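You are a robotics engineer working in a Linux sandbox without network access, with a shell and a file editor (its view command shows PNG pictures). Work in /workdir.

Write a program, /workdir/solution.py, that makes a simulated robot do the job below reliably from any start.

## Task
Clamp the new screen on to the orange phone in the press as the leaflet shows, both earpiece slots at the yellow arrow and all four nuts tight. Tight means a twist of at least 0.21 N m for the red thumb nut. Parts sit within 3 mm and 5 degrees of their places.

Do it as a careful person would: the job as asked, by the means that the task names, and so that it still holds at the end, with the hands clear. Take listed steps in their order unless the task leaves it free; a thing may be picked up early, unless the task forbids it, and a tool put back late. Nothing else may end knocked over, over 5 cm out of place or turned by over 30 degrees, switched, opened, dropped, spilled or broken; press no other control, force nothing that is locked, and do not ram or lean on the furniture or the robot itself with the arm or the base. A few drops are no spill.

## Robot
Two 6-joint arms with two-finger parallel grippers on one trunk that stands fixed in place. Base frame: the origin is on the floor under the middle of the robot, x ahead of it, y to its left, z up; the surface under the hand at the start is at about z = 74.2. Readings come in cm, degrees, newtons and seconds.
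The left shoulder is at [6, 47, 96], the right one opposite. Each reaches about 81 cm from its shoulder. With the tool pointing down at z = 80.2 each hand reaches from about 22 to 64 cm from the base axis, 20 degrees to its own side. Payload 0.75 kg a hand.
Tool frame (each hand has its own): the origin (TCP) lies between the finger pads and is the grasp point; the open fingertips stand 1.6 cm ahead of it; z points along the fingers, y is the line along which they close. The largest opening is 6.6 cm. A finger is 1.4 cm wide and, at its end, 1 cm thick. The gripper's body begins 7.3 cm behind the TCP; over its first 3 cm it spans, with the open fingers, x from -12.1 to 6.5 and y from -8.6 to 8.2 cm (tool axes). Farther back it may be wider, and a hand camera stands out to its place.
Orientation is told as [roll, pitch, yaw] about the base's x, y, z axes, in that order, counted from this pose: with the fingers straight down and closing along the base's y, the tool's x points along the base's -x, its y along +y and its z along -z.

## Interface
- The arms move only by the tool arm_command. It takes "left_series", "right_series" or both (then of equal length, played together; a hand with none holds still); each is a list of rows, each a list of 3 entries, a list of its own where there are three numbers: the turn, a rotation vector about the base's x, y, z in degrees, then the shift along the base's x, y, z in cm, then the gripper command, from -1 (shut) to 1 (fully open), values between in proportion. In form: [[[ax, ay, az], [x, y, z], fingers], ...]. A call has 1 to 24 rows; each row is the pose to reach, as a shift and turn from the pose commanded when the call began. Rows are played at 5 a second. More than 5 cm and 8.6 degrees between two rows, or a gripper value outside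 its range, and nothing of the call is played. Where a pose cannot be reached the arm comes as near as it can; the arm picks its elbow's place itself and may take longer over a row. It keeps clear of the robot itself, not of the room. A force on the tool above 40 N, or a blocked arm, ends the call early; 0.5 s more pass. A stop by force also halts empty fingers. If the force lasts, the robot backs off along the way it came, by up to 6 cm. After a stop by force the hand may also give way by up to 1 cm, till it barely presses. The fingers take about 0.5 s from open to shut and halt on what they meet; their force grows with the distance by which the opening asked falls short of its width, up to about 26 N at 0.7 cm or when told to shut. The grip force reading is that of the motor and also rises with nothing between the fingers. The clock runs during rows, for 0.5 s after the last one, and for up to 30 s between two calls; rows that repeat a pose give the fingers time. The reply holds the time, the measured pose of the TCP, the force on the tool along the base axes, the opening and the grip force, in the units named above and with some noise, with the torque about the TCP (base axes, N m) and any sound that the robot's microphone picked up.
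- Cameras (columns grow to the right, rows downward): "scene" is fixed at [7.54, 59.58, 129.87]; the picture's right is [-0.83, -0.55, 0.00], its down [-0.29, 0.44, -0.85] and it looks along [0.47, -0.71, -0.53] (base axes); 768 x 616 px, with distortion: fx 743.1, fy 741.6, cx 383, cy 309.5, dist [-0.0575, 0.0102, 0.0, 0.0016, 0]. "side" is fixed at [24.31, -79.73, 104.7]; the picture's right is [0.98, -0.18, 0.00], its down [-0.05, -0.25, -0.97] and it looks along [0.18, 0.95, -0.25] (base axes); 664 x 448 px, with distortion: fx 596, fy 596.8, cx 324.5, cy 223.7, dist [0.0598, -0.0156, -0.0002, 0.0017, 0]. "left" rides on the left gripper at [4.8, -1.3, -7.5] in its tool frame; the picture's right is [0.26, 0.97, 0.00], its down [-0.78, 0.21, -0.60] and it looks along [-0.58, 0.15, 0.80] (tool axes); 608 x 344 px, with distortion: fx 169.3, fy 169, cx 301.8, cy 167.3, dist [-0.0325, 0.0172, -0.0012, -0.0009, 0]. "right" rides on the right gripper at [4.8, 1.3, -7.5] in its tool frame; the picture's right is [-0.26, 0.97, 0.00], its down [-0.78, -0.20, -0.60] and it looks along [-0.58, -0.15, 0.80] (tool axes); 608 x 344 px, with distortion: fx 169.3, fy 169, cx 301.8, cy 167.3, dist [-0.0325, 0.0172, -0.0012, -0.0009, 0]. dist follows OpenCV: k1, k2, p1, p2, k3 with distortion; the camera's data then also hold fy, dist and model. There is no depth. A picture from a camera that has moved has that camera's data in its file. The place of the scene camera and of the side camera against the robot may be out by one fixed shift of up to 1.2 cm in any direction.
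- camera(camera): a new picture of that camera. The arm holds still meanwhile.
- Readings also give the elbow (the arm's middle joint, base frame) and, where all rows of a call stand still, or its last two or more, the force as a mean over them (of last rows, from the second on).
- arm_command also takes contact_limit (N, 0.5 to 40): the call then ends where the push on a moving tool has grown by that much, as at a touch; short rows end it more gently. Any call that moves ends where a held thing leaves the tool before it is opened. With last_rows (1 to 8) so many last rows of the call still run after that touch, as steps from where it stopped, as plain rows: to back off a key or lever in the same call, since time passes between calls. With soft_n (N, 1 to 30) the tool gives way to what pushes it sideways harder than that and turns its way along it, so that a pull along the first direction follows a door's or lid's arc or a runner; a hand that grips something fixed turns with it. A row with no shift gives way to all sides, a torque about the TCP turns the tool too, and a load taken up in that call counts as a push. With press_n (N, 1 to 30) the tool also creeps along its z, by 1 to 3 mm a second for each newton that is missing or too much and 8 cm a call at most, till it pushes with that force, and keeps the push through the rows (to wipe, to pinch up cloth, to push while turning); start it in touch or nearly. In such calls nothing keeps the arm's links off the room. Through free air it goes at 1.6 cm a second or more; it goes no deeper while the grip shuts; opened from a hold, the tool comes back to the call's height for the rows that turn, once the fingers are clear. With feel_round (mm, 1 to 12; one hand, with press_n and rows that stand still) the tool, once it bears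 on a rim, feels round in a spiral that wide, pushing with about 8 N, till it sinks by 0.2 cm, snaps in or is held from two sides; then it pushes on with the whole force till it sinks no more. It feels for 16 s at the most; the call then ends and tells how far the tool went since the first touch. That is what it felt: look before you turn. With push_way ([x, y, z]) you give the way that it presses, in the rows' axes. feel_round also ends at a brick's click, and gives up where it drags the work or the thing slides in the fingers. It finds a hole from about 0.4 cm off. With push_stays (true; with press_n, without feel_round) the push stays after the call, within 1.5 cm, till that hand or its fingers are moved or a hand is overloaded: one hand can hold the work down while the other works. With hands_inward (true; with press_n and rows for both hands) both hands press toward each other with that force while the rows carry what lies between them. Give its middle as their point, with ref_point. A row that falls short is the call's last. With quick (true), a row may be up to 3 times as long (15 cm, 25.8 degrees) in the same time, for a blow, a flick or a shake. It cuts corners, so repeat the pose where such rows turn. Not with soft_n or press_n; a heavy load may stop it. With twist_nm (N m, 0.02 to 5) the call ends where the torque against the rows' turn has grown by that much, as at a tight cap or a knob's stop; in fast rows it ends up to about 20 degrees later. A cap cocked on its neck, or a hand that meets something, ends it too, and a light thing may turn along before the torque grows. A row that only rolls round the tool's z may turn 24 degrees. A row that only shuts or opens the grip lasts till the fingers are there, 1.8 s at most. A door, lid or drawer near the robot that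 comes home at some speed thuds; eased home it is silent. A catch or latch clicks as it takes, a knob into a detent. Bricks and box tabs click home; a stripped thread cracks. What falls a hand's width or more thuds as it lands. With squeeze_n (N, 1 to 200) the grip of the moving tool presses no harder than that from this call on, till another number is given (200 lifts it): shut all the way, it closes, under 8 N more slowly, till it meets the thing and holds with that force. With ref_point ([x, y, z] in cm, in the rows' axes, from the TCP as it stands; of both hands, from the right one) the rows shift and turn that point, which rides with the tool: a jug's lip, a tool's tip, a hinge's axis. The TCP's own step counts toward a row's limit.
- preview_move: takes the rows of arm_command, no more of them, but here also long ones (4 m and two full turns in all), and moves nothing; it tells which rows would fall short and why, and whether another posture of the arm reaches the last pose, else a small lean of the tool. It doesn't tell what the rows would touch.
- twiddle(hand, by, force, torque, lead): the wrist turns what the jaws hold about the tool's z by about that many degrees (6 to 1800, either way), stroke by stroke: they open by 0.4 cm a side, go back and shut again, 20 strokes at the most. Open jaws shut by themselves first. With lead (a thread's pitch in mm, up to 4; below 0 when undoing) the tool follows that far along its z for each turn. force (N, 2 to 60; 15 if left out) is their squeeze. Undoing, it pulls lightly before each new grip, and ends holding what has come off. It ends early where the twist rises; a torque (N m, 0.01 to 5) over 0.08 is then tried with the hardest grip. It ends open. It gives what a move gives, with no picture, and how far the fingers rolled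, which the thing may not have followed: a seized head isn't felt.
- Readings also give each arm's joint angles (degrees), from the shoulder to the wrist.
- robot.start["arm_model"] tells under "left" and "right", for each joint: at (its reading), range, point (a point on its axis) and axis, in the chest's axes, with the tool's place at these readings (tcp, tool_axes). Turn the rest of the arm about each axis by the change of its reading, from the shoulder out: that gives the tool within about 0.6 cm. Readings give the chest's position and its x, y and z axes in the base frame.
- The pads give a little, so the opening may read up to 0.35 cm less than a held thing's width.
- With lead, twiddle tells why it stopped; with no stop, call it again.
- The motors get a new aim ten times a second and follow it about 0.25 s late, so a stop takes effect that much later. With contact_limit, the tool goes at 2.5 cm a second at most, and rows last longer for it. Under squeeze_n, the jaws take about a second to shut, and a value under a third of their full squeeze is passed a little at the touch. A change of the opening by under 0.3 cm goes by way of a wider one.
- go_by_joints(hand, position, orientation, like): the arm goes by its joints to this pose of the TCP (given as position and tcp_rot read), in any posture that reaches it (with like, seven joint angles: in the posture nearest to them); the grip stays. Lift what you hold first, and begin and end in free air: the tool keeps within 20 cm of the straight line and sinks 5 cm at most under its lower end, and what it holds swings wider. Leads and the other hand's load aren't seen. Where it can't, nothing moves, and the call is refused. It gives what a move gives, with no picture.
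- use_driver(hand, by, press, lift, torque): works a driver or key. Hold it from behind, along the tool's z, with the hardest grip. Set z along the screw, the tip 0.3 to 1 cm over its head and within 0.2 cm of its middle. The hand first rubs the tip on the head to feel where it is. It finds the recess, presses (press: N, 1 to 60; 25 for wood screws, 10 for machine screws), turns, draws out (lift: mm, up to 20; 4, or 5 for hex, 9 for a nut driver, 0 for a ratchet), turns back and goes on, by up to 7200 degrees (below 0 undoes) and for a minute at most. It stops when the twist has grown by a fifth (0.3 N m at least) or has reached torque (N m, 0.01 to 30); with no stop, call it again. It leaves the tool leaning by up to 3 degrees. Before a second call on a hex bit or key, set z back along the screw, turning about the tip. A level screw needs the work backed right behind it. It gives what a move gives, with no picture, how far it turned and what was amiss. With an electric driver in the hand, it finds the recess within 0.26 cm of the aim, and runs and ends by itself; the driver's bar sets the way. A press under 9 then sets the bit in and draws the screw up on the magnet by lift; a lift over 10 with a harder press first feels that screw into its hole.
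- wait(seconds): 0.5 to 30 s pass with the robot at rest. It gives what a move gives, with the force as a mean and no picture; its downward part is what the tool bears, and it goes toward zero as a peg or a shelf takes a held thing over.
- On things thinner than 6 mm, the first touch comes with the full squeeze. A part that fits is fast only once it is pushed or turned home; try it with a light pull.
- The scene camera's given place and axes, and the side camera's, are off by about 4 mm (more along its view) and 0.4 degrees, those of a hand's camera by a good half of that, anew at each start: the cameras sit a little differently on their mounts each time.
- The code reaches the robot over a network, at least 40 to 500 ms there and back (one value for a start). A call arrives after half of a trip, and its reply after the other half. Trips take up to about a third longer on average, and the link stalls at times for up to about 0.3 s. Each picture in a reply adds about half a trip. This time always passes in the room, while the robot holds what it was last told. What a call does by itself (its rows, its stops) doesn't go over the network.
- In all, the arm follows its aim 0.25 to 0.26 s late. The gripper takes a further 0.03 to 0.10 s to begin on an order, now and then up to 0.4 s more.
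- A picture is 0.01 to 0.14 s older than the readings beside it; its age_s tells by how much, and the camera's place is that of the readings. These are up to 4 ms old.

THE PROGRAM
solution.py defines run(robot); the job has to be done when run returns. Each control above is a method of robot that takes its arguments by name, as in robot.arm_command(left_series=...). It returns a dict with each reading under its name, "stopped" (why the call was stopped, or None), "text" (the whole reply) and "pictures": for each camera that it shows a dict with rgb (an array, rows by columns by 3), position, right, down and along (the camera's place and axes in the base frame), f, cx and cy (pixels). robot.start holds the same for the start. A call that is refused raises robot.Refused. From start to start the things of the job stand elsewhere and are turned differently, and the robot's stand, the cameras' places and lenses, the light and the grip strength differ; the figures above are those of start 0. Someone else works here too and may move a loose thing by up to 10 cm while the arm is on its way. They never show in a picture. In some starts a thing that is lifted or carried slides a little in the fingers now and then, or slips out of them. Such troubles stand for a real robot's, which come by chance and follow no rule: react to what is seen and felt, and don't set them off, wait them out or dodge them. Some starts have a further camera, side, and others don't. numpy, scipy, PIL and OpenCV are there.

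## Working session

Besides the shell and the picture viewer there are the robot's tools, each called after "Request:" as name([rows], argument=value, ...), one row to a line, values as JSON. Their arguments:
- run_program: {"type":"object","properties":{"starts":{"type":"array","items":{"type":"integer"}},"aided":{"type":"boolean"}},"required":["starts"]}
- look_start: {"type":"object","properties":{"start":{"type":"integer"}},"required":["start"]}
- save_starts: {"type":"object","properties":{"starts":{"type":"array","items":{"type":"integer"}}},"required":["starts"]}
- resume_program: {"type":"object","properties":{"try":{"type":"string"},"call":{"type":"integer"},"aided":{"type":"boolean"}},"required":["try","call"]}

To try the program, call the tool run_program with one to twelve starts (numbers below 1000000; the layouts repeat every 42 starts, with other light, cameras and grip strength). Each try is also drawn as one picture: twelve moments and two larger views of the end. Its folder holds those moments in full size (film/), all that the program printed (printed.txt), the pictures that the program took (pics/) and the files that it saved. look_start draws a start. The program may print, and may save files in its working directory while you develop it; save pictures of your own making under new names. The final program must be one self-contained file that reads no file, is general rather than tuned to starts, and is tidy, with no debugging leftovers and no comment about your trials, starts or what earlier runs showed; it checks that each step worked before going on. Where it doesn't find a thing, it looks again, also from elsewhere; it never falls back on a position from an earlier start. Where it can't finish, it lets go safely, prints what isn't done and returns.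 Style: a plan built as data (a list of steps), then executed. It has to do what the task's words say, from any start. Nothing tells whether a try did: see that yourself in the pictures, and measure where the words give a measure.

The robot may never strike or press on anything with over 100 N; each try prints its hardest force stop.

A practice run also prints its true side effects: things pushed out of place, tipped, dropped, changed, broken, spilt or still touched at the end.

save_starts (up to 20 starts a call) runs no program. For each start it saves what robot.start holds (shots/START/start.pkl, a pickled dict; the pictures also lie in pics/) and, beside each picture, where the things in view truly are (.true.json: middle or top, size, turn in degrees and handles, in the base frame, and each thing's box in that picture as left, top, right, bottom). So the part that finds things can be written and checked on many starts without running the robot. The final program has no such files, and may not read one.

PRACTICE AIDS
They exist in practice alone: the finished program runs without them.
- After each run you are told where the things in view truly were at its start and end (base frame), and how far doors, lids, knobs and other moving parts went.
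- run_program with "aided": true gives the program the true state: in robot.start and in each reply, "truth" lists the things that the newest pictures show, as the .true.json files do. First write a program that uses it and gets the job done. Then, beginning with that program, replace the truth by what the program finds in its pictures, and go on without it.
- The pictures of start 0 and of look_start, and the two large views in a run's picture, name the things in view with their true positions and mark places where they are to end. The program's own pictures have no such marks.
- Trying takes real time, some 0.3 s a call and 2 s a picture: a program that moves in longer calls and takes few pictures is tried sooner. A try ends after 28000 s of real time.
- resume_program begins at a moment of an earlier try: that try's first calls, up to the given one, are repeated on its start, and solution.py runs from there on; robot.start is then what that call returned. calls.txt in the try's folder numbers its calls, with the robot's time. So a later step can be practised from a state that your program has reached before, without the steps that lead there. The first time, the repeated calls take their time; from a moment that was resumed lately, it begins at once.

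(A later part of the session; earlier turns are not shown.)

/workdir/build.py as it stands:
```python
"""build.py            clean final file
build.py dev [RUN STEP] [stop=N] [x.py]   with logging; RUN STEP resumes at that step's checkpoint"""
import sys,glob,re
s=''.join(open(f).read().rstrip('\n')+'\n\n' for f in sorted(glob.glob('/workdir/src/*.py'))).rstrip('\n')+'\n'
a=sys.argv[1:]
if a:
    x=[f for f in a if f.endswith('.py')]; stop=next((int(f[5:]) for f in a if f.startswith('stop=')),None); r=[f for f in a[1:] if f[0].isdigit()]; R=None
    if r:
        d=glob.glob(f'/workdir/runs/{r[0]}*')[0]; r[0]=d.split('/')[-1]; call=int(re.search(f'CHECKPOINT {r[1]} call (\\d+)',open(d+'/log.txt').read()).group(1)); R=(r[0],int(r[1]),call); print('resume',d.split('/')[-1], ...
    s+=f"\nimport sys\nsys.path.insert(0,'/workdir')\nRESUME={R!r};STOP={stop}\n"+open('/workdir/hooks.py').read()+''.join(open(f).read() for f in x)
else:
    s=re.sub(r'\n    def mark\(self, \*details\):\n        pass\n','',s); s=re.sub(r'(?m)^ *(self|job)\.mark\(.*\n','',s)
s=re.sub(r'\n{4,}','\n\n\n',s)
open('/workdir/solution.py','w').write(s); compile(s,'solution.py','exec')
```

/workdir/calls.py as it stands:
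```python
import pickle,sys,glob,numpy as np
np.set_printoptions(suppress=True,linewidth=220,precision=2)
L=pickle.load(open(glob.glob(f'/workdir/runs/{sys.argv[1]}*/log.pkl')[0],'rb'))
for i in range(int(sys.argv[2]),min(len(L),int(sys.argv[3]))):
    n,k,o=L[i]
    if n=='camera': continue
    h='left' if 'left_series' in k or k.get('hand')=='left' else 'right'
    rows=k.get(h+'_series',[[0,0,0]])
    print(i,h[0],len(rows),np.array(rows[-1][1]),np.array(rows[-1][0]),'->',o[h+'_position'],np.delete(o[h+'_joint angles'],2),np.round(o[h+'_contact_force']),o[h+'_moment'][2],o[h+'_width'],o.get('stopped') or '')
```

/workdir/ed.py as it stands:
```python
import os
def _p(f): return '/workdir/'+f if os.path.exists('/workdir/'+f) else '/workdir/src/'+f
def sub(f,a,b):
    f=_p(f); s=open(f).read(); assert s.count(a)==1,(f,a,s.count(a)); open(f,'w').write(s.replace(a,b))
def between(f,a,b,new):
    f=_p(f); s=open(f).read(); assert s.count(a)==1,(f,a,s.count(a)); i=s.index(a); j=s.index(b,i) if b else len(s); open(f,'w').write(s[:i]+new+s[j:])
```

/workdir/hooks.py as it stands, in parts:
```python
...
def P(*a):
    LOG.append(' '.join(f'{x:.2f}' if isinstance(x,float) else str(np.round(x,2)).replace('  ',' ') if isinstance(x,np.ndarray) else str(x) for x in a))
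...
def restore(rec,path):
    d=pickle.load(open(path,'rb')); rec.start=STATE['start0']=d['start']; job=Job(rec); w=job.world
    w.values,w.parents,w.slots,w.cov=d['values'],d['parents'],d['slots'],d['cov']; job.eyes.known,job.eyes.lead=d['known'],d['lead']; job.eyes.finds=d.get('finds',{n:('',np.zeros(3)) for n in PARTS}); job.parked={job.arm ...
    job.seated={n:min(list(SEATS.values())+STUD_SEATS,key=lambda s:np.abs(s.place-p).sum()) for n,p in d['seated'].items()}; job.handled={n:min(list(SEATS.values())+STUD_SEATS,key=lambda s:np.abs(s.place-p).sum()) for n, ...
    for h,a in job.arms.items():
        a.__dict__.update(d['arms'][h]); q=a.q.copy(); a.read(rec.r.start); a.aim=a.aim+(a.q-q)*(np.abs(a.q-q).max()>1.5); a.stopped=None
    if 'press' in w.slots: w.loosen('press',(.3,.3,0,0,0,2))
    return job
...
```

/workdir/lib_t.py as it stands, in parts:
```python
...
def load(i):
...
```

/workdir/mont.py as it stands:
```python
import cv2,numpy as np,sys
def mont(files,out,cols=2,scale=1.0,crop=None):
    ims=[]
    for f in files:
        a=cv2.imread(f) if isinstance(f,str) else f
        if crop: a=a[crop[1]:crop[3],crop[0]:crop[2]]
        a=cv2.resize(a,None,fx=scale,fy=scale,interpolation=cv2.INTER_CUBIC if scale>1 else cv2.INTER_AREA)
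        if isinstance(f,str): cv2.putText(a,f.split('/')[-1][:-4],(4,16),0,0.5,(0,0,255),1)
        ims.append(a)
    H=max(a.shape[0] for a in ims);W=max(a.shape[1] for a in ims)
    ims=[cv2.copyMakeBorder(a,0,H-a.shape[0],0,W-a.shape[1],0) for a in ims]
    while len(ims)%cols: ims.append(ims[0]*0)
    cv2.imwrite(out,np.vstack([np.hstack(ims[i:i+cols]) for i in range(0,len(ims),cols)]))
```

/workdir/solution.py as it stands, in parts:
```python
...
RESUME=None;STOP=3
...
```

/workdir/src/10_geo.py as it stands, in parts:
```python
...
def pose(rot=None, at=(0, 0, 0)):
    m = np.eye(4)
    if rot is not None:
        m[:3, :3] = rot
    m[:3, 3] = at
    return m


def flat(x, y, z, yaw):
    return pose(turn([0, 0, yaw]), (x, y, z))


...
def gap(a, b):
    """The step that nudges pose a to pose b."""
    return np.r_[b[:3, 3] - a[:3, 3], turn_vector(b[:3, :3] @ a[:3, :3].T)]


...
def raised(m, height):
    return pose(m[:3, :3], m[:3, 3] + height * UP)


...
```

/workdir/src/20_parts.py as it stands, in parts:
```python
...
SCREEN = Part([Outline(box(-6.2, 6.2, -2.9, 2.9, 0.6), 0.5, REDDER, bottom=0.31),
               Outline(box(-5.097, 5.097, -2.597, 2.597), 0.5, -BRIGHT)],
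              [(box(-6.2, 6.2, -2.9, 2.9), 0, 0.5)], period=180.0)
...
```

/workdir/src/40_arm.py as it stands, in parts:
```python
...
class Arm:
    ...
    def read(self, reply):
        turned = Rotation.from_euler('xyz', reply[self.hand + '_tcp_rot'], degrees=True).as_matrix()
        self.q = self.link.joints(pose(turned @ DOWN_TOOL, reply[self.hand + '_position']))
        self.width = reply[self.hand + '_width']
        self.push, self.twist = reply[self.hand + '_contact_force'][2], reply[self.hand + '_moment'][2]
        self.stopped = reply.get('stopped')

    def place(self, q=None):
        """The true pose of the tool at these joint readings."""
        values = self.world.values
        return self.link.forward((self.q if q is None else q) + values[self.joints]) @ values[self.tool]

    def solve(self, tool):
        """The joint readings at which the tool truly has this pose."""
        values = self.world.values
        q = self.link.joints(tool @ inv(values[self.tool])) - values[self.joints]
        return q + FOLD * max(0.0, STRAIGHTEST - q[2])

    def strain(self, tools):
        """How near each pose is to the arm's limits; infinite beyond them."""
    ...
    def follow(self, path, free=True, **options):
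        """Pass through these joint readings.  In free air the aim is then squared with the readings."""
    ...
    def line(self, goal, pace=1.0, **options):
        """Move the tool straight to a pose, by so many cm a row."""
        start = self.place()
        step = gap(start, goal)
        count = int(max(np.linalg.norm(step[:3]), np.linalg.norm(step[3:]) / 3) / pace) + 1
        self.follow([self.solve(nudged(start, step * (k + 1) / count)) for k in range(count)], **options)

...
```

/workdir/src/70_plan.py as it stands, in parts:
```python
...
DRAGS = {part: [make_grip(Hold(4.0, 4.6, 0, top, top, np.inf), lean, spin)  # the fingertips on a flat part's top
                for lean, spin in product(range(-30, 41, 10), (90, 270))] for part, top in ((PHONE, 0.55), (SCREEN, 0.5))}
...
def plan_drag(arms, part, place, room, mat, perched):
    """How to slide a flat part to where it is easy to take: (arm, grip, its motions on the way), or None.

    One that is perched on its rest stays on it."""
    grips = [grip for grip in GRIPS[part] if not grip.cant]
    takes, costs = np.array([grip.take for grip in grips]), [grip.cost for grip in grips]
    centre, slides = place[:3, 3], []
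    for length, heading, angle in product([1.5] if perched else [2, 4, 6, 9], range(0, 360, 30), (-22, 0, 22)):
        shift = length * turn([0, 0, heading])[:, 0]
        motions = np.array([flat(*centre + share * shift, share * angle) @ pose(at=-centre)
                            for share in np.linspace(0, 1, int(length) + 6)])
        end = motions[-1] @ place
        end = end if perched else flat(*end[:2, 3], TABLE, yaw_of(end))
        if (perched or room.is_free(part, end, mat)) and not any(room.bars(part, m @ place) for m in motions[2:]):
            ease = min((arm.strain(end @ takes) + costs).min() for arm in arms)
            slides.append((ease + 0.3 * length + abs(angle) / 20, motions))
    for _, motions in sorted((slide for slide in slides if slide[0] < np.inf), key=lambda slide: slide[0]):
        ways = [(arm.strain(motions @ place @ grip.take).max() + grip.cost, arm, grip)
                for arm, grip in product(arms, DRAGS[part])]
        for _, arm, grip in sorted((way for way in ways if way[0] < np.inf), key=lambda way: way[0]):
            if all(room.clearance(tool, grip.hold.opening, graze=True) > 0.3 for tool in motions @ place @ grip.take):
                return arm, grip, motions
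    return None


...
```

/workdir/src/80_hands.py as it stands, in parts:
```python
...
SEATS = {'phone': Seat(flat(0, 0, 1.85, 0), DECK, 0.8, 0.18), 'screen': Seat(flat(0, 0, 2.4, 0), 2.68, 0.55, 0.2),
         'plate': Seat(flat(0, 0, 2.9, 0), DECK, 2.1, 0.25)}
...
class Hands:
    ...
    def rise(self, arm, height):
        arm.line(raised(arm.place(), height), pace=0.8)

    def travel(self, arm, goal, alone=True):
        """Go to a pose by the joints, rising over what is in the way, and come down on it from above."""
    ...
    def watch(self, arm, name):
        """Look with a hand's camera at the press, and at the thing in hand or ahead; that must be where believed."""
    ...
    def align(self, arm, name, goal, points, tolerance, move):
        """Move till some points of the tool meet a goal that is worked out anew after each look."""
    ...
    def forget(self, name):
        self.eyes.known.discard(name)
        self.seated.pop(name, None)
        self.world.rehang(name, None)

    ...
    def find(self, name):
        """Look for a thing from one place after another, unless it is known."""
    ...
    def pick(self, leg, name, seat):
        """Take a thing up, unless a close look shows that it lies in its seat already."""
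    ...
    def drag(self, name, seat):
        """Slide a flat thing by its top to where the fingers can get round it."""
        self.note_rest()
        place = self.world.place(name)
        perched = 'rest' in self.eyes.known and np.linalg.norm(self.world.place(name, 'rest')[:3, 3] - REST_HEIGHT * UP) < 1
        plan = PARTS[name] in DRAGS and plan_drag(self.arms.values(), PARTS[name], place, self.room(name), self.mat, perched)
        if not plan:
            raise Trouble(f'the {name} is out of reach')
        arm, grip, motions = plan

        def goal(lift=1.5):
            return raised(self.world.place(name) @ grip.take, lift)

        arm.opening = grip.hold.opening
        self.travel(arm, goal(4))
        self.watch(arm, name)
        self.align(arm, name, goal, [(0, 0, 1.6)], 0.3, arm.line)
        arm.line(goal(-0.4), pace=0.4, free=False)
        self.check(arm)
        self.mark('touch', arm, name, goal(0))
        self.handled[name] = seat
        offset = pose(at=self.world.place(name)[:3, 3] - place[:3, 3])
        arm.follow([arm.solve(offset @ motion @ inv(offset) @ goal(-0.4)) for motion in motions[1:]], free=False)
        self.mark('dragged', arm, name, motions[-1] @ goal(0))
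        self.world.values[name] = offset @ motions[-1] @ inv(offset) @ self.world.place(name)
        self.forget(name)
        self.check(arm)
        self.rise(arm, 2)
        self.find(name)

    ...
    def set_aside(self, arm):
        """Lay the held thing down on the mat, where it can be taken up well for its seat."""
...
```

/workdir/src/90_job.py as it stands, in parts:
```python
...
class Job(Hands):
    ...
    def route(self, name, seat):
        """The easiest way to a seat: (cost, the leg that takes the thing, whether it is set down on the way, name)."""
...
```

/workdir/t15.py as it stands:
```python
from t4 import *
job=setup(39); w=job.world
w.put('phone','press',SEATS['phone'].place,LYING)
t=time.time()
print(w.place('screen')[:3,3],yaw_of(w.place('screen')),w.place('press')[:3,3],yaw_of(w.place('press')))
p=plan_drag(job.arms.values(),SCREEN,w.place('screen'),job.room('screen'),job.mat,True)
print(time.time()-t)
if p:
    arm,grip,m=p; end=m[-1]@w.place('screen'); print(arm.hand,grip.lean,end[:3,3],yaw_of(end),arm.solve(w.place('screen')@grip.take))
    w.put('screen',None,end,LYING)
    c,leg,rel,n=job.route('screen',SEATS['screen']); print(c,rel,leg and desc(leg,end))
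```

```bash
cd /workdir && ./lg 029_start39; echo; ./lg 029_start1 | cut -c1-260; grep TROUBLE runs/029_start1/log.txt
```

```text
CHECKPOINT 0 call 0 STEP find the parts t=0
   v7 right phone FAIL 0.45 113/252 0.00
   v7 right screen FAIL 0.58 125/216 0.00
CHECKPOINT 1 call 17 STEP lay the phone in the press t=50
#17 t=50 route phone [48.6 28.46 74.2 ] yaw 45 cost 3.78  left lean 35 skew [0. 0. 0.] w 5.75
#26 t=70 down phone miss [-0.01 -0.04 -0.01 0.02 0.29 -0.28] w 6.59 Fz 6.40 tips [-0.02 0. ] z 0.00 tilt 0.1
#29 t=74 lifted phone miss [-0.04 -0.02 0.04 -0.07 0.19 -0.25] w 5.75 Fz -9.10 tips [-0.02 -0.01] z 2.01 tilt 0.7
#38 t=94 hover phone miss [ 0.07 0.01 0.81 -0.04 0.07 0.16] w 5.75 Fz 3.90 tips [-0.02 0. ] in press [-0.02 0.07 2.67 -0.06 -0.05 0.16]
#39 t=96 jiggle phone miss [ 0.1 -0.09 0.29 -0.31 -0.21 0.21] w 5.75 Fz 6.00 tips [-0.02 0. ] z 2.16 tilt 0.5
#41 t=101 seated phone miss [ 0.15 -0.24 0.32 -0.83 0.46 0.62] w 5.75 Fz 7.20 tips [-0.03 -0.01] in press [ 0.23 0.19 2.18 -0.3 -0.9  0.63]
  align [-0.06 0.02 0.04] looks 1 moves 3
#46 t=110 hover phone miss [-0.06 0.02 0.84 0.1  0.3  0.15] w 5.75 Fz 2.80 tips [-0.03 -0.02] in press [-0.01 -0.07 2.69 -0.32 0.05 0.15]
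#47 t=112 jiggle phone miss [ 0.08 -0.06 0.28 -0.52 -0.15 -0.13] w 5.75 Fz 6.40 tips [-0.03 -0.02] z 2.15 tilt 0.6
#49 t=117 seated phone miss [ 0.14 -0.25 0.34 -0.97 -0.17 0.07] w 5.75 Fz 7.20 tips [-0.03 -0.02] in press [ 0.25 0.2  2.21 0.34 -0.93 0.07]
  align [-0.1  0.04 -0.08] looks 1 moves 4
#55 t=128 hover phone miss [-0.1  0.04 0.72 0.21 -0.03 0.11] w 5.75 Fz 3.70 tips [-0.03 -0.03] in press [-0.03 -0.1  2.56 -0.01 0.21 0.11]
#56 t=129 jiggle phone miss [ 0.17 -0.1  0.33 -0.4  0.03 0.06] w 5.75 Fz 8.60 tips [-0.03 -0.03] z 2.20 tilt 0.4
#58 t=134 seated phone miss [ 0.26 -0.31 0.42 -0.63 -0.  0.3 ] w 5.75 Fz 7.70 tips [-0.04 -0.04] in press [ 0.28 0.32 2.28 0.11 -0.61 0.3 ]
  align [ 0.08 -0.09 0.11] looks 1 moves 6
#66 t=150 hover phone miss [ 0.08 -0.09 0.91 -0.01 0.13 -0.12] w 5.75 Fz 3.00 tips [-0.04 -0.04] in press [ 0.07 0.09 2.76 -0.13 -0.03 -0.12]
#67 t=151 jiggle phone miss [ 0.12 -0.09 0.3 -0.37 -0.13 -0.17] w 5.75 Fz 7.60 tips [-0.04 -0.04] z 2.17 tilt 0.5
#69 t=156 seated phone miss [ 0.07 -0.03 -0.01 -0.15 0.13 -0.03] w 5.75 Fz 6.90 tips [-0.06 -0.06] in press [ 0.02 0.07 1.84 -0.11 -0.17 -0.02]
#72 t=160 left phone miss [0. 0. 0. 0. 0. 0.] w 6.59 Fz -6.80 tips [3.43 3.39] in press [ 0.03 0.05 1.89 0.19 -0.14 -0.02]
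CHECKPOINT 2 call 72 STEP lay the screen on the phone t=160
#72 t=160 route screen [63.61 17.28 75.43] yaw 64 cost inf  left lean -50 skew [ 0. 0. -8.] w 5.75
#79 t=176 touch screen miss [ 0.1 -0.1 -0.  -0.2 -0.62 -0.37] w 4.59 Fz 6.20 tips [0.5 0.49] z 1.23 tilt 0.0
#80 t=178 dragged screen miss [ 0.09 -0.17 -0.03 0.03 -0.4  0.03] w 4.59 Fz -5.30 tips [0.47 0.46] z 1.23 tilt 0.0
#83 t=182 route screen [59.5 18.22 74.82] yaw 64 cost inf  left lean -50 skew [ 0. 0. -8.] w 5.75
#88 t=194 touch screen miss [ 0.  -0.07 -0.08 -0.06 -0.22 0.01] w 4.59 Fz 7.30 tips [0.42 0.41] z 0.61 tilt 13.9
#89 t=197 dragged screen miss [ 0.04 -0.05 -0.25 -0.06 -0.23 0.09] w 4.59 Fz -5.60 tips [1.2 1.19] z 0.61 tilt 13.9
#92 t=201 route screen [59.07 18.46 74.43] yaw 64 cost inf  left lean -50 skew [ 0. 0. -8.] w 5.75
#97 t=213 touch screen miss [ 0.26 -0.12 0.01 -0.4 -0.61 -0.29] w 4.61 Fz 6.60 tips [0.47 0.48] z 0.23 tilt 4.9
#98 t=216 dragged screen miss [ 0.29 -0.29 -0.15 -0.14 -0.75 -0.06] w 4.60 Fz -7.10 tips [0.66 0.65] z 0.23 tilt 4.9
#101 t=219 route screen [58.14 18.9 74.35] yaw 64 cost inf  left lean -50 skew [ 0. 0. -8.] w 5.75
#106 t=232 touch screen miss [ 0.07 0.  -0.02 0.02 -0.33 0.07] w 4.60 Fz 8.30 tips [0.48 0.47] z 0.14 tilt 0.2
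#107 t=234 dragged screen miss [ 0.17 -0.3 -0.07 -0.42 -0.45 -0.5 ] w 4.60 Fz -4.70 tips [0.42 0.44] z 0.14 tilt 0.2
#110 t=238 route screen [57.78 19.1 74.34] yaw 66 cost inf  left lean -50 skew [ 0. 0. -8.] w 5.75
#115 t=250 touch screen miss [ 0.07 -0.11 -0.04 -0.05 -0.24 -0.34] w 4.60 Fz 6.80 tips [0.46 0.46] z 0.16 tilt 0.2
#116 t=252 dragged screen miss [ 0.26 -0.05 -0.01 -0.14 -0.3  0.04] w 4.60 Fz -6.20 tips [0.48 0.48] z 0.16 tilt 0.2
#119 t=256 TROUBLE lay the screen on the phone : no grip takes the screen to its place
#121 t=262 route screen [57.56 19.23 74.4 ] yaw 67 cost inf  left lean -50 skew [ 0. 0. -8.] w 5.75
#126 t=271 touch screen miss [ 0.14 -0.03 -0.02 -0.33 -0.4  0.36] w 4.60 Fz 6.90 tips [0.47 0.48] z 0.21 tilt 0.1
#127 t=273 dragged screen miss [ 0.13 -0.2 -0.  0.11 -0.53 -0.38] w 4.60 Fz -5.00 tips [0.51 0.48] z 0.21 tilt 0.1
#130 t=277 route screen [57.28 19.34 74.49] yaw 65 cost inf  left lean -50 skew [ 0. 0. -8.] w 5.75
#135 t=289 touch screen miss [ 0.34 -0.02 -0.02 0.18 -0.47 -0.54] w 4.60 Fz 5.70 tips [0.49 0.46] z 0.28 tilt 0.0
#136 t=291 dragged screen miss [ 0.27 -0.1 -0.01 -0.25 -0.33 0.39] w 4.60 Fz -4.40 tips [0.48 0.49] z 0.28 tilt 0.0
#139 t=295 route screen [56.87 19.57 74.53] yaw 67 cost 8.20  left lean -30 skew [ 0. 0. -8.] w 5.75
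#150 t=313 down screen miss [ 0.03 -0.01 0.18 -0.08 0.14 -0.07] w 6.59 Fz -1.30 tips [0.04 0.03] z 0.22 tilt 0.0
#153 t=317 lifted screen miss [-0.01 -0.6  0.18 -0.11 -0.07 9.17] w 5.71 Fz -8.70 tips [0.03 0.04] z 1.76 tilt 0.7
#153 t=317 TROUBLE lay the screen on the phone : the screen cannot be seated as it is held
#160 t=330 aside screen miss [0. 0. 0. 0. 0. 0.] w 6.59 Fz -6.80 tips [3.54 3.63] z 0.01 tilt 0.0
#160 t=330 route screen [54.23 21.99 74.21] yaw 40 cost 3.25  left lean 35 skew [0. 0. 0.] w 5.75
#170 t=349 down screen miss [ 0.08 0.  0.02 0.04 0.  -0.06] w 6.59 Fz 6.50 tips [0.01 0.02] z 0.01 tilt 0.1
#173 t=352 lifted screen miss [ 0.05 0.05 0.17 -0.04 -0.04 -0.05] w 5.71 Fz -8.60 tips [0.02 0.01] z 1.83 tilt 0.5
#182 t=374 hover screen miss [ 0.03 -0.01 0.43 0.32 0.07 -0.36] w 5.71 Fz 3.20 tips [0.03 0.03] in press [-0.01 0.02 3.06 -0.13 0.3 -0.36]
#184 t=376 seated screen miss [ 0.08 -0.17 -0.08 -0.66 0.4  0.54] w 5.71 Fz 4.90 tips [0.03 0.03] in press [ 0.17 0.11 2.57 -0.27 -0.72 0.54]
  align [-0.17 -0.07 0.06] looks 1 moves 6
#192 t=391 hover screen miss [-0.17 -0.07 0.37 0.17 -0.06 -0.15] w 5.71 Fz 3.40 tips [0.04 0.02] in press [ 0.1 -0.15 3.01 0.03 0.18 -0.15]
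#194 t=393 seated screen miss [ 0.48 -0.1  0.09 -0.79 -0.36 0.24] w 5.71 Fz 3.50 tips [0.03 0.03] in press [ 0.03 0.51 2.73 0.5 -0.71 0.24]
  align [0.05 0.04 0.29] looks 1 moves 3
#199 t=402 hover screen miss [ 0.05 0.04 0.6 -0.52 -0.31 -0.24] w 5.71 Fz 3.40 tips [0.03 0.03] in press [-0.03 0.06 3.25 0.39 -0.45 -0.24]
#201 t=403 seated screen miss [ 0.1  0.01 -0.08 0.08 0.41 0.63] w 5.71 Fz 7.50 tips [0.03 0.03] in press [-0.03 0.09 2.57 -0.42 0.  0.63]
#204 t=407 left screen miss [0. 0. 0. 0. 0. 0.] w 6.60 Fz -5.20 tips [3.09 2.9 ] in press [-0.02 0.01 2.41 -0.04 -0.18 0.41]
CHECKPOINT end call 204

CHECKPOINT 0 call 0 STEP find the parts t=0
   v7 right phone FAIL 0.38 97/252 0.00
   v7 right screen FAIL 0.36 78/216 0.00
   v7 right nut 3 FAIL 0.65 33/50 0.00
   v7 right nut 4 FAIL 0.49 25/50 0.00
CHECKPOINT 1 call 17 STEP lay the phone in the press t=48
#17 t=48 route phone [47.63 34.9 74.22] yaw -135 cost 0.02  left lean 0 skew [0. 0. 0.] w 5.75
#25 t=63 down phone miss [-0.2  0.04 0.04 0.22 0.23 0.08] w 6.59 Fz 7.20 tips [0.04 0. ] z 0.03 tilt 0.1
#28 t=67 lifted phone miss [-0.07 -0.1  0.07 0.08 0.27 0. ] w 5.75 Fz -8.00 tips [0.03 0. ] z 2.25 tilt 0.2
  align [ 0.06 0.06 -0.16] looks 1 moves 3
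#38 t=88 hover phone miss [ 0.06 0.06 0.64 -0.18 0.12 0.13] w 5.75 Fz 3.00 tips [ 0.03 -0.01] in press [ 0.06 -0.06 2.49 0.11 0.19 0.13]
#40 t=90 seated phone miss [ 0.01 0.01 -0.01 0.  0.4 -0.11] w 5.75 Fz 9.50 tips [ 0.02 -0.01] in press [ 0.01 0.01 1.84 0.4  0.01 -0.11]
#43 t=94 left phone miss [0. 0. 0. 0. 0. 0.] w 6.59 Fz -6.90 tips [3.46 3.39] in press [-0.  -0.  1.87 0.49 -0.02 -0.04]
CHECKPOINT 2 call 43 STEP lay the screen on the phone t=94
#43 t=94 route screen [60.96 28.45 75.45] yaw 92 cost 0.32  left lean 5 skew [0. 0. 0.] w 5.75
#51 t=112 down screen miss [-0.37 -0.24 -0.01 0.15 0.55 -0.15] w 6.59 Fz 3.30 tips [-0.13 -0.19] z 1.23 tilt 0.2
#54 t=116 lifted screen miss [ 0.04 -0.25 -0.01 -0.03 1.02 0.12] w 5.71 Fz -7.60 tips [-0.11 -0.21] z 3.17 tilt 0.4
#55 t=121 TROUBLE lay the screen on the phone : the left arm was stopped: stopped in row 14 (left hand): the held thing left the tool; the commanded pose is now the measu
#59 t=126 route screen [44.01 15.19 76.86] yaw 84 cost 0.02  left lean 0 skew [0. 0. 0.] w 5.75
#67 t=150 down screen miss [-0.02 -0.07 0.01 0.09 0.03 -0.19] w 6.59 Fz 3.90 tips [0.06 0.06] z 2.64 tilt 0.1
#70 t=154 lifted screen miss [-0.02 -0.06 0.19 0.11 -0.09 -0.18] w 5.72 Fz -8.00 tips [0.04 0.04] z 4.59 tilt 0.8
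#78 t=167 hover screen miss [-0.02 -0.04 0.25 0.12 -0.07 0.08] w 5.72 Fz 3.50 tips [0.05 0.04] in press [-0.04 0.01 2.9 -0.06 -0.12 0.08]
#80 t=168 seated screen miss [-0.09 -0.2 -0.07 -0.13 0.18 -0.68] w 5.72 Fz 7.80 tips [0.04 0.04] in press [-0.2  0.09 2.59 0.18 0.14 -0.68]
#84 t=176 hover screen miss [ 0.  0.08 0.26 -0.04 -0.02 0.03] w 5.72 Fz 3.00 tips [0.04 0.03] in press [ 0.08 -0.  2.91 -0.02 0.04 0.03]
#86 t=177 seated screen miss [-0.06 -0.11 -0.06 0.1  0.22 0.36] w 5.72 Fz 6.00 tips [0.04 0.03] in press [-0.11 0.06 2.6  0.23 -0.09 0.36]
#89 t=181 left screen miss [0. 0. 0. 0. 0. 0.] w 6.59 Fz -7.20 tips [3.66 3.66] in press [-0.06 0.01 2.4  0.6  0.09 -0.02]
CHECKPOINT end call 89
#55 t=121 TROUBLE lay the screen on the phone : the left arm was stopped: stopped in row 14 (left hand): the held thing left the tool; the commanded pose is now the measured one
```

```bash
cd /workdir && ls runs/029_start39/*.jpg; python - <<'EOF'
from mont import mont
import glob
f=sorted(glob.glob('runs/029_start39/m_*'))
f=[x for x in f if 'touch' in x or 'dragged' in x][:6]
print(f)
mont(f,'v.png',2,0.6)
EOF
python calls.py 029_start39 76 83
```

```text
runs/029_start39/fail_007_phone.jpg
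runs/029_start39/fail_007_screen.jpg
runs/029_start39/m_011_down.jpg
runs/029_start39/m_012_lifted.jpg
runs/029_start39/m_014_hover.jpg
runs/029_start39/m_014_jiggle.jpg
runs/029_start39/m_015_seated.jpg
runs/029_start39/m_016_hover.jpg
runs/029_start39/m_016_jiggle.jpg
runs/029_start39/m_017_seated.jpg
runs/029_start39/m_018_hover.jpg
runs/029_start39/m_018_jiggle.jpg
runs/029_start39/m_019_seated.jpg
runs/029_start39/m_020_hover.jpg
runs/029_start39/m_020_jiggle.jpg
runs/029_start39/m_021_seated.jpg
runs/029_start39/m_022_left.jpg
runs/029_start39/m_024_dragged.jpg
runs/029_start39/m_024_touch.jpg
runs/029_start39/m_027_dragged.jpg
runs/029_start39/m_027_touch.jpg
runs/029_start39/m_030_dragged.jpg
runs/029_start39/m_030_touch.jpg
runs/029_start39/m_033_dragged.jpg
runs/029_start39/m_033_touch.jpg
runs/029_start39/m_036_dragged.jpg
runs/029_start39/m_036_touch.jpg
runs/029_start39/m_039_dragged.jpg
runs/029_start39/m_039_touch.jpg
runs/029_start39/m_042_dragged.jpg
runs/029_start39/m_042_touch.jpg
runs/029_start39/m_048_down.jpg
runs/029_start39/m_049_lifted.jpg
runs/029_start39/m_051_aside.jpg
runs/029_start39/m_054_down.jpg
runs/029_start39/m_055_lifted.jpg
runs/029_start39/m_057_hover.jpg
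runs/029_start39/m_058_seated.jpg
runs/029_start39/m_059_hover.jpg
runs/029_start39/m_060_seated.jpg
runs/029_start39/m_061_hover.jpg
runs/029_start39/m_062_seated.jpg
runs/029_start39/m_063_left.jpg
['runs/029_start39/m_024_dragged.jpg', 'runs/029_start39/m_024_touch.jpg', 'runs/029_start39/m_027_dragged.jpg', 'runs/029_start39/m_027_touch.jpg', 'runs/029_start39/m_030_dragged.jpg', 'runs/029_start39/m_030_touch.jpg']
78 l 4 [-0.67 -0.28 -4.54] [0.72 1.5  0.49] -> [62.58, 17.23, 79.1] [28.3 58.4 48.5 -2.1 54.  -1. ] [ 3. -1.  4.] 0.02 4.59 
79 l 7 [ 0.2   0.45 -2.01] [ 0.42 -0.18 -0.51] -> [62.74, 17.34, 77.49] [28.1 59.7 49.3 -2.3 51.3 -1.6] [-3.  0.  6.] 0.02 4.59 
80 l 7 [-1.2  -0.05  1.96] [-1.38 -1.56 22.27] -> [61.41, 17.79, 77.55] [ 31.1  57.7  53.3 -13.1  52.2  29.2] [ 18. -10.  -5.] -0.05 4.59 
81 l 4 [ 0.25 -0.18  2.69] [-0.44 -0.66 -0.1 ] -> [61.32, 17.85, 79.37] [ 31.1  56.2  52.5 -12.8  55.1  28.7] [ 2. -1. -7.] -0.07 4.59 
82 l 7 [ 0.07 -0.04  4.35] [-0.31 -0.46  0.1 ] -> [61.48, 17.57, 83.69] [ 31.1  52.8  50.6 -11.7  59.2  27.3] [ 2. -2. -6.] -0.02 4.59 
```

View /workdir/v.png

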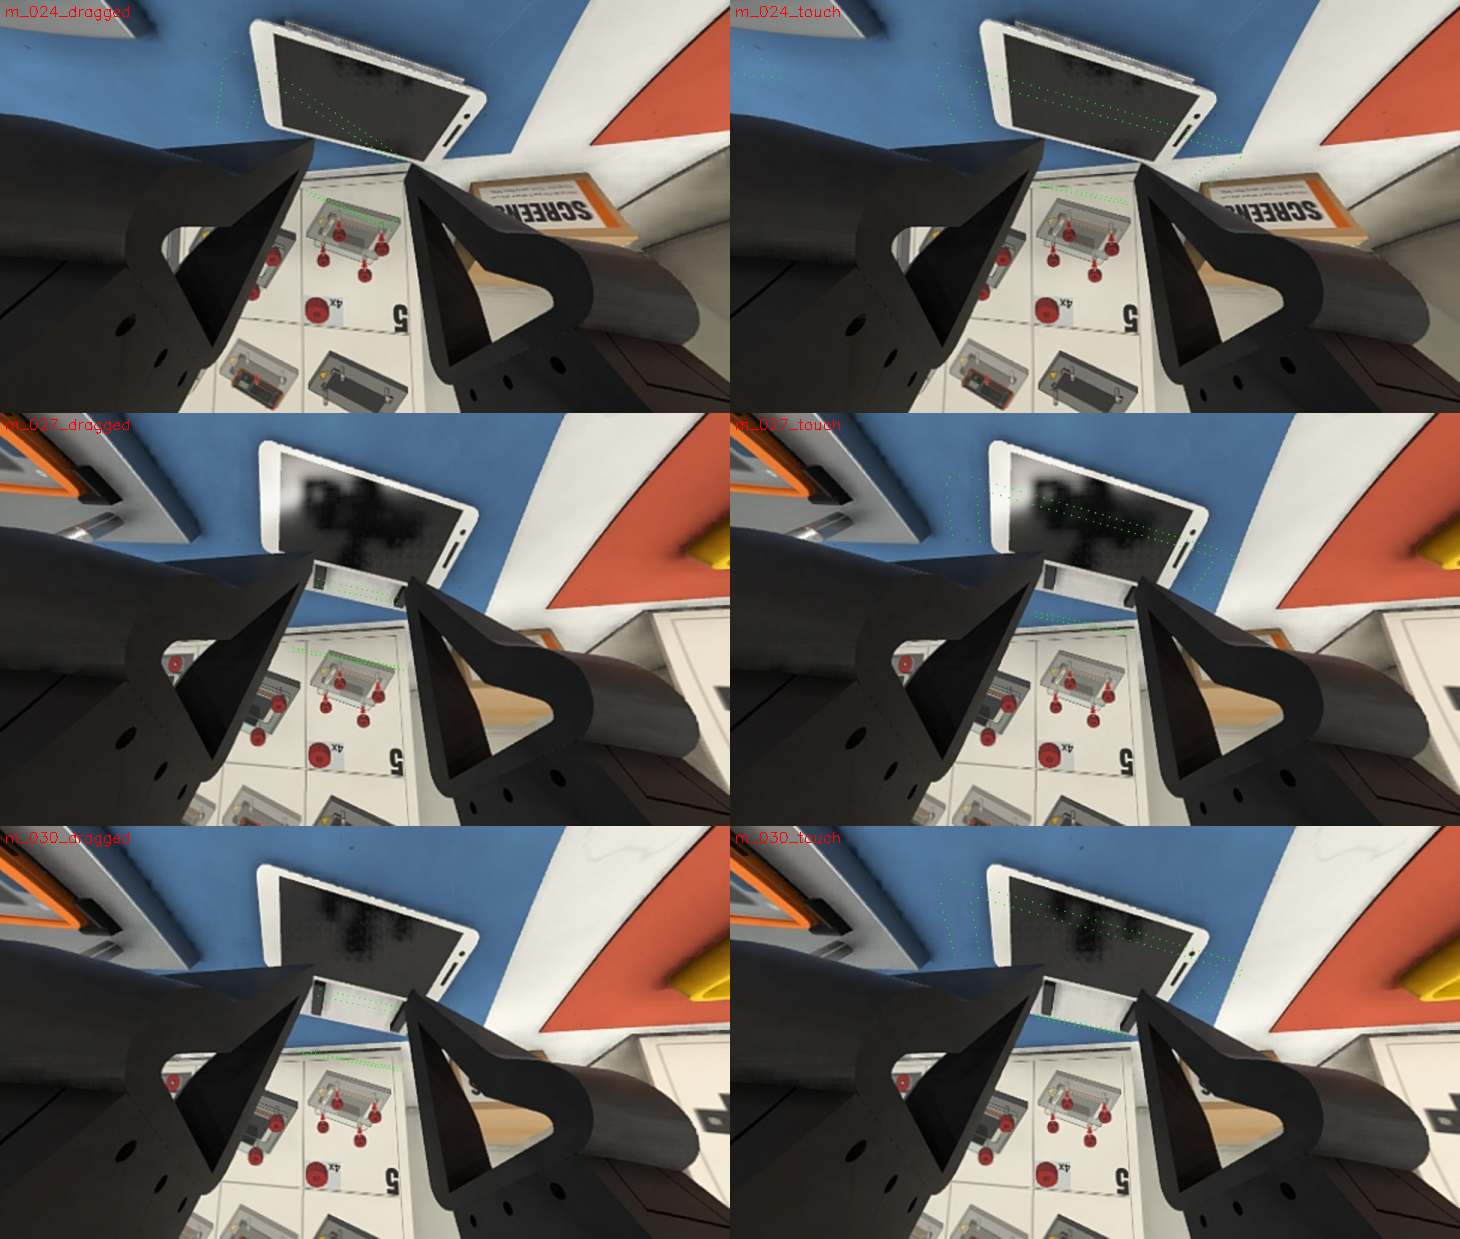

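```bash
cd /workdir && python - <<'EOF'
import json
T=json.load(open('shots/39/pics/000_scene.true.json'))
T=T if isinstance(T,list) else T.get('things',T)
for t in T:
    if 'rest' in t['name'] or 'screen' in t['name']: print(t)
EOF
python - <<'EOF'
import cv2,glob
f=sorted(glob.glob('/workdir/runs/029_start39/pics/*left.png'))
print(len(f),[x[-12:] for x in f[-22:]])
EOF
python - <<'EOF'
import sys; sys.path.insert(0,'/workdir')
from mont import mont
mont(['/workdir/runs/029_start39/m_048_down.jpg','/workdir/runs/029_start39/m_051_aside.jpg'],'/workdir/v.png',1,1)
EOF
```

```text
{'name': 'screen press', 'centre': [50.1, -0.6, 76.5], 'size': [17.2, 12.0, 4.7], 'yaw': -100.0, 'tilt': 0, 'foot_top_z': [74.2, 78.9], 'box': [302, 310, 399, 389]}
{'name': 'new phone screen', 'centre': [63.1, 17.3, 75.6], 'size': [12.4, 5.8, 0.5], 'yaw': 64.0, 'tilt': 0, 'foot_top_z': [75.4, 75.9], 'box': [350, 264, 382, 298]}
{'name': 'screen rest', 'centre': [63.1, 17.3, 74.8], 'size': [10.0, 5.6, 1.2], 'yaw': -116.0, 'tilt': 0, 'foot_top_z': [74.2, 75.4], 'box': [352, 297, 381, 300]}
{'name': 'board rest', 'centre': [44.0, 42.0, 74.8], 'size': [5.8, 3.4, 1.2], 'yaw': -90.0, 'tilt': 0, 'foot_top_z': [74.2, 75.4], 'box': [218, 248, 242, 265]}
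59 ['162_left.png', '169_left.png', '171_left.png', '174_left.png', '177_left.png', '179_left.png', '181_left.png', '184_left.png', '188_left.png', '192_left.png', '198_left.png', '200_left.png', '203_left.png', '206_left.png', '212_left.png', '214_left.png', '218_left.png', '220_left.png', '229_left.png', '231_left.png', '236_left.png', '239_left.png']
```

View /workdir/v.png

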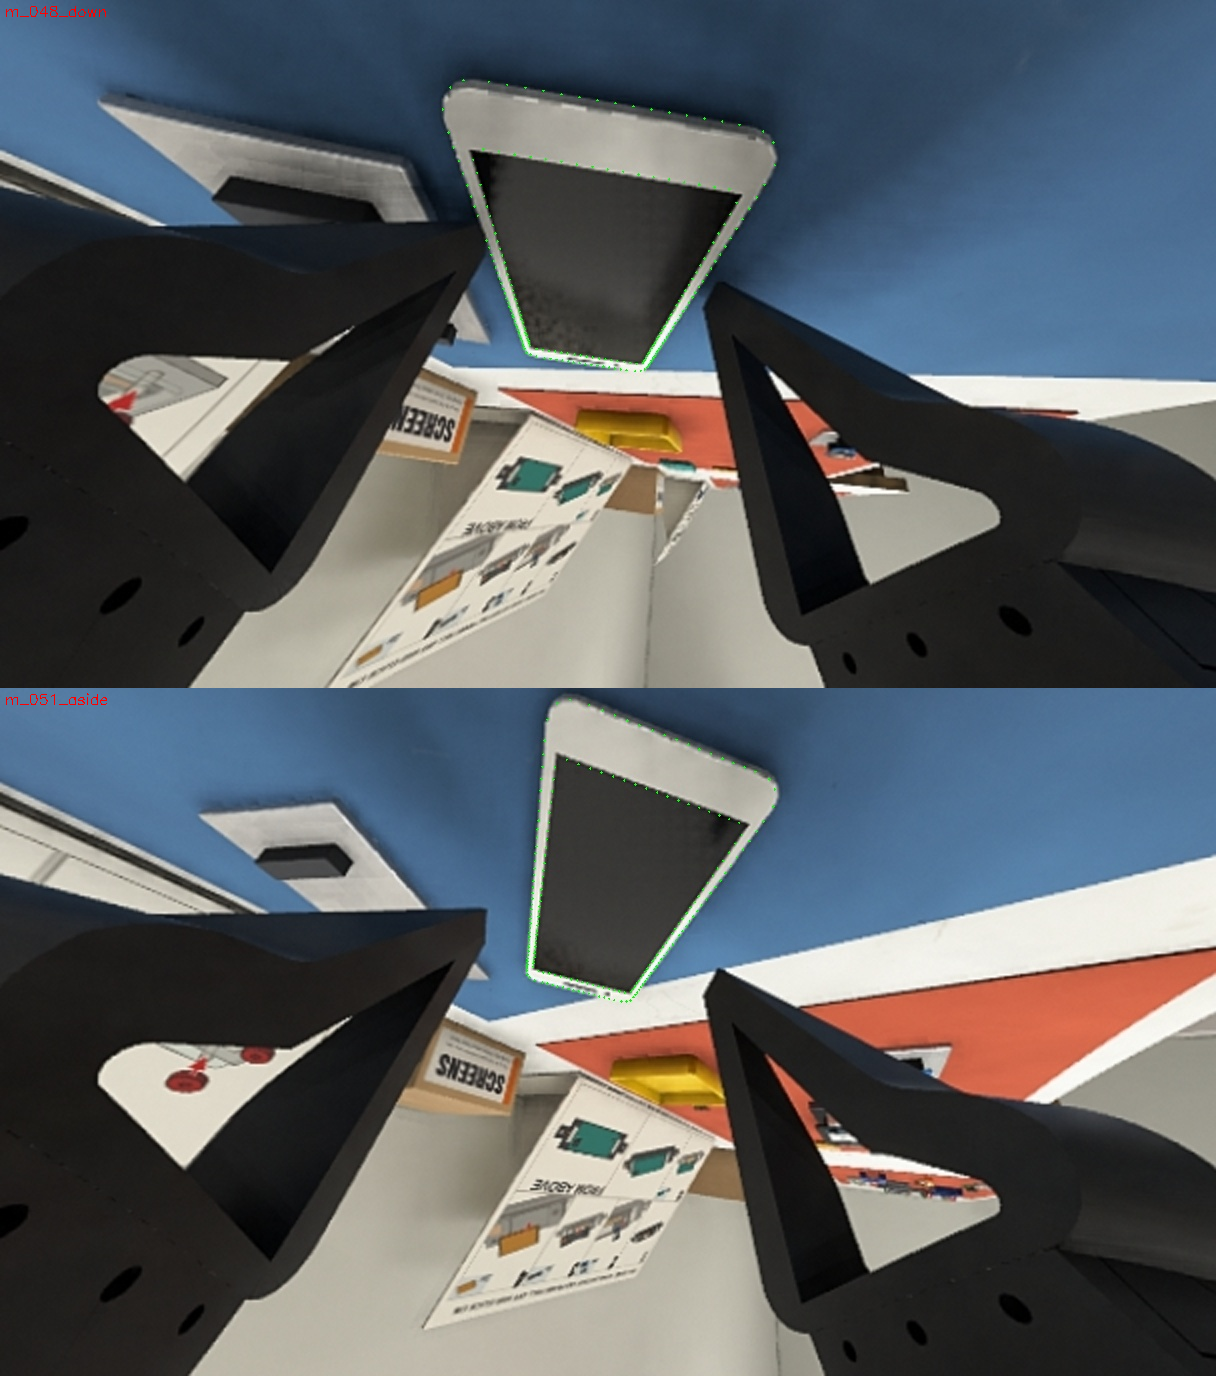

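```bash
cd /workdir && cat > x_drag.py <<'EOF'
def tr(r,names=('new phone screen','screen rest')):
    T=r.camera(camera='left').get('truth',[])
    return [(t['centre'],t['yaw'],t['tilt']) for t in T if t['name'] in names]
def trial(r,job,shift,angle,depth,lean):
    name='screen'; arm=job.arms['left']; place=job.world.place(name)
    grip=min((g for g in DRAGS[SCREEN] if g.lean==lean),key=lambda g:arm.strain(place@g.take))
    def goal(lift=1.5): return raised(job.world.place(name)@grip.take,lift)
    arm.opening=grip.hold.opening; job.travel(arm,goal(4)); job.watch(arm,name); job.align(arm,name,goal,[(0,0,1.6)],0.3,arm.line)
    a=tr(r); arm.line(goal(-depth),pace=0.4,free=False); f0=arm.push; c=job.world.place(name)[:3,3]
    ms=[flat(*c+s*np.array(shift),s*angle)@pose(at=-c) for s in np.linspace(0,1,11)[1:]]
    g0=goal(0); arm.follow([arm.solve(m@goal(-depth)) for m in ms],free=False); f1=arm.push
    P('TRIAL',shift,angle,depth,lean,'F',f0,f1,'miss',gap(ms[-1]@g0,arm.place()),arm.stopped); b=tr(r)
    job.world.values[name]=ms[-1]@job.world.place(name); job.forget(name); job.rise(arm,2); P('   ',a,'\n   ',b,'\n   ',tr(r)); job.find(name)
def main(r):
    job=restore(r,f'/workdir/runs/{RESUME[0]}/ck_{RESUME[1]}.pkl'); job.handled['screen']=SEATS['screen']
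    trial(r,job,(0,0,0),25,0.8,-20)
    trial(r,job,(0,0,0),-25,1.4,-20)
    trial(r,job,(0,0,0),-25,1.4,-20)
    c,leg,rel,n=job.route('screen',SEATS['screen']); P('route',c,rel)
    job.pick(leg,'screen',SEATS['screen']); job.set_aside(leg.arm)
    trial(r,job,(-3,2,0),0,1.2,0)
    trial(r,job,(3,-2,0),20,1.2,0)
    trial(r,job,(-3,2,0),0,2.0,0)
EOF
python build.py dev 029_start39 2 x_drag.py
```

```text
resume 029_start39 72
```

Request:
resume_program(try="029_start39", call=72, aided=true)

```text
start 39: the program ran to its end; ended at 229 s after 46 calls; force stops 0; side effects: none; picture: runs/030_start39/film.png
truly, at the start (base frame, cm): screen press middle [50.1, -0.6, 76.5], turned -100.0 degrees; orange phone middle [48.0, 28.3, 74.6], turned 46.0 degrees; new phone screen middle [63.1, 17.3, 75.6], turned 64.0 degrees; clear press plate middle [61.4, -25.5, 76.0], turned -93.0 degrees; red thumb nut middle [40.0, -17.4, 75.0], turned 77.0 degrees; red thumb nut middle [45.1, -23.1, 75.0], turned -60.0 degrees; red thumb nut middle [49.2, -17.3, 75.0], turned 78.0 degrees; red thumb nut middle [43.1, -29.1, 75.0], turned -20.0 degrees; screen rest middle [63.1, 17.3, 74.8], turned -116.0 degrees; new port board middle [44.0, 42.0, 75.6], turned 0.0 degrees; board rest middle [44.0, 42.0, 74.8], turned -90.0 degrees; yellow cloth middle [38.2, -54.7, 75.8]
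truly, at the end (base frame, cm): screen press middle [50.1, -0.6, 76.5], turned -100.0 degrees; orange phone middle [50.2, -0.6, 76.4], turned -100.0 degrees; new phone screen middle [64.2, 16.3, 75.6], turned 39.0 degrees; clear press plate middle [61.4, -25.5, 76.0], turned -93.0 degrees; red thumb nut middle [40.0, -17.4, 75.0], turned 77.0 degrees; red thumb nut middle [45.1, -23.1, 75.0], turned -60.0 degrees; red thumb nut middle [49.2, -17.3, 75.0], turned 78.0 degrees; red thumb nut middle [43.1, -29.1, 75.0], turned -20.0 degrees; screen rest middle [63.1, 17.3, 74.8], turned -116.0 degrees; screen carton middle [80.0, 30.0, 77.0], turned -88.0 degrees; press leaflet middle [79.9, -1.0, 87.3], turned -90.0 degrees; yellow scrap tray middle [60.5, 42.0, 75.1], turned -90.0 degrees; yellow cloth middle [38.2, -54.7, 75.8]; new port board middle [44.0, 42.0, 75.6], turned 0.0 degrees; board rest middle [44.0, 42.0, 74.8], turned -90.0 degrees; burnt port board middle [63.0, 55.0, 74.4], turned -10.0 degrees
.py", line 2085, in main
    job.pick(leg,'screen',SEATS['screen']); job.set_aside(leg.arm)
    ~~~~~~~~^^^^^^^^^^^^^^^^^^^^^^^^^^^^^^
  File "solution.py", line 1522, in pick
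    raise Trouble(f'the fingers did not get round the {name}')
<run_path>.Trouble: the fingers did not get round the screen
```

```bash
cd /workdir && W=220 ./lg 030_start39 | head -30
```

```text
TRIAL (0, 0, 0) 25 0.80 -20 F 9.80 5.60 miss [ 0.31 -0.16 -0.02 -0.08 -0.92 -0.21] None
    [([63.1, 17.3, 75.6], 64.0, 0), ([63.1, 17.3, 74.8], -116.0, 0)] 
    [([63.3, 16.9, 75.6], 88.0, 0), ([63.1, 17.3, 74.8], -116.0, 0)] 
    [([63.3, 16.9, 75.6], 88.0, 0), ([63.1, 17.3, 74.8], -116.0, 0)]
TRIAL (0, 0, 0) -25 1.40 -20 F 13.20 1.30 miss [ 0.36 -0.33 -0.03 -0.61 -1.35 -0.02] None
    [([63.3, 16.9, 75.6], 88.0, 0), ([63.1, 17.3, 74.8], -116.0, 0)] 
    [([64.0, 16.5, 75.6], 64.0, 0), ([63.1, 17.3, 74.8], -116.0, 0)] 
    [([63.9, 16.5, 75.6], 64.0, 0), ([63.1, 17.3, 74.8], -116.0, 0)]
TRIAL (0, 0, 0) -25 1.40 -20 F 9.90 9.50 miss [ 0.48 -0.49 -0.06 -0.95 -0.9 -0.18] None
    [([63.9, 16.5, 75.6], 64.0, 0), ([63.1, 17.3, 74.8], -116.0, 0)] 
    [([64.4, 16.1, 75.6], 39.0, 0), ([63.1, 17.3, 74.8], -116.0, 0)] 
    [([64.2, 16.3, 75.6], 39.0, 0), ([63.1, 17.3, 74.8], -116.0, 0)]
route inf False
#46 t=229 down screen miss [ 0.12 0.08 0.01 -0.06 0.09 0.08] w 6.60 Fz 5.80 tips [0.03 0.95] z 1.18 tilt 0.0
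Traceback (most recent call last):
<run_path>.Trouble: the fingers did not get round the screen
```

```bash
cd /workdir && cat > e.py <<'EOF'
from ed import *
sub('src/70_plan.py',"product([1.5] if perched else [2, 4, 6, 9], range(0, 360, 30), (-22, 0, 22)):","product([0.5] if perched else [2, 4, 6, 9], range(0, 360, 30), range(-40, 41, 20)):")
sub('src/70_plan.py',"np.linspace(0, 1, int(length) + 6)])","np.linspace(0, 1, 13)])")
sub('src/70_plan.py',"slides.append((ease + 0.3 * length + abs(angle) / 20, motions))","slides.append((ease + 0.3 * length + abs(angle) / 30, motions))")
s=open('src/80_hands.py').read().replace("goal(-0.4)","goal(-1)"); open('src/80_hands.py','w').write(s)
EOF
python e.py; python t15.py; python - <<'EOF'
s=open('/workdir/x_drag.py').read()
i=s.index("    trial(r,job,(0,0,0),25"); j=s.index("    c,leg,rel,n")
s=s[:i]+"    job.drag('screen',SEATS['screen']); P(tr(r))\n"+s[j:]
open('/workdir/x_drag.py','w').write(s)
EOF
python build.py dev 029_start39 2 x_drag.py
```

```text
[63.1 17.3 75.4] 64.0 [50.1 -0.6 74.2] -100.0
0.7043077945709229
left -20 [62.6669873 17.55      75.4      ] 104.0 [27.66877088 58.47474249 51.38335349 -0.74309406 50.19747105  2.00682209]
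6.519740635057378 True l25
resume 029_start39 72
```

Request:
resume_program(try="029_start39", call=72, aided=true)

```text
start 39: the program ran to its end; ended at 262 s after 68 calls; force stops 0; side effects: none; picture: runs/031_start39/film.png
truly, at the start (base frame, cm): screen press middle [50.1, -0.6, 76.5], turned -100.0 degrees; orange phone middle [48.0, 28.3, 74.6], turned 46.0 degrees; new phone screen middle [63.1, 17.3, 75.6], turned 64.0 degrees; clear press plate middle [61.4, -25.5, 76.0], turned -93.0 degrees; red thumb nut middle [40.0, -17.4, 75.0], turned 77.0 degrees; red thumb nut middle [45.1, -23.1, 75.0], turned -60.0 degrees; red thumb nut middle [49.2, -17.3, 75.0], turned 78.0 degrees; red thumb nut middle [43.1, -29.1, 75.0], turned -20.0 degrees; screen rest middle [63.1, 17.3, 74.8], turned -116.0 degrees; new port board middle [44.0, 42.0, 75.6], turned 0.0 degrees; board rest middle [44.0, 42.0, 74.8], turned -90.0 degrees; yellow cloth middle [38.2, -54.7, 75.8]
truly, at the end (base frame, cm): screen press middle [50.1, -0.6, 76.5], turned -100.0 degrees; orange phone middle [50.2, -0.6, 76.4], turned -100.0 degrees; new phone screen middle [53.1, 26.1, 74.4], turned 79.0 degrees; clear press plate middle [61.4, -25.5, 76.0], turned -93.0 degrees; red thumb nut middle [40.0, -17.4, 75.0], turned 77.0 degrees; red thumb nut middle [45.1, -23.1, 75.0], turned -60.0 degrees; red thumb nut middle [49.2, -17.3, 75.0], turned 78.0 degrees; red thumb nut middle [43.1, -29.1, 75.0], turned -20.0 degrees; screen rest middle [63.1, 17.3, 74.8], turned -116.0 degrees; yellow scrap tray middle [60.5, 42.0, 75.1], turned -90.0 degrees; new port board middle [44.0, 42.0, 75.6], turned 0.0 degrees; board rest middle [44.0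, 42.0, 74.8], turned -90.0 degrees; screen carton middle [80.0, 30.0, 77.0], turned -88.0 degrees; yellow cloth middle [38.2, -54.7, 75.8]; burnt port board middle [63.0, 55.0, 74.4], turned -10.0 degrees; press leaflet middle [79.9, -1.0, 87.3], turned -90.0 degrees
```

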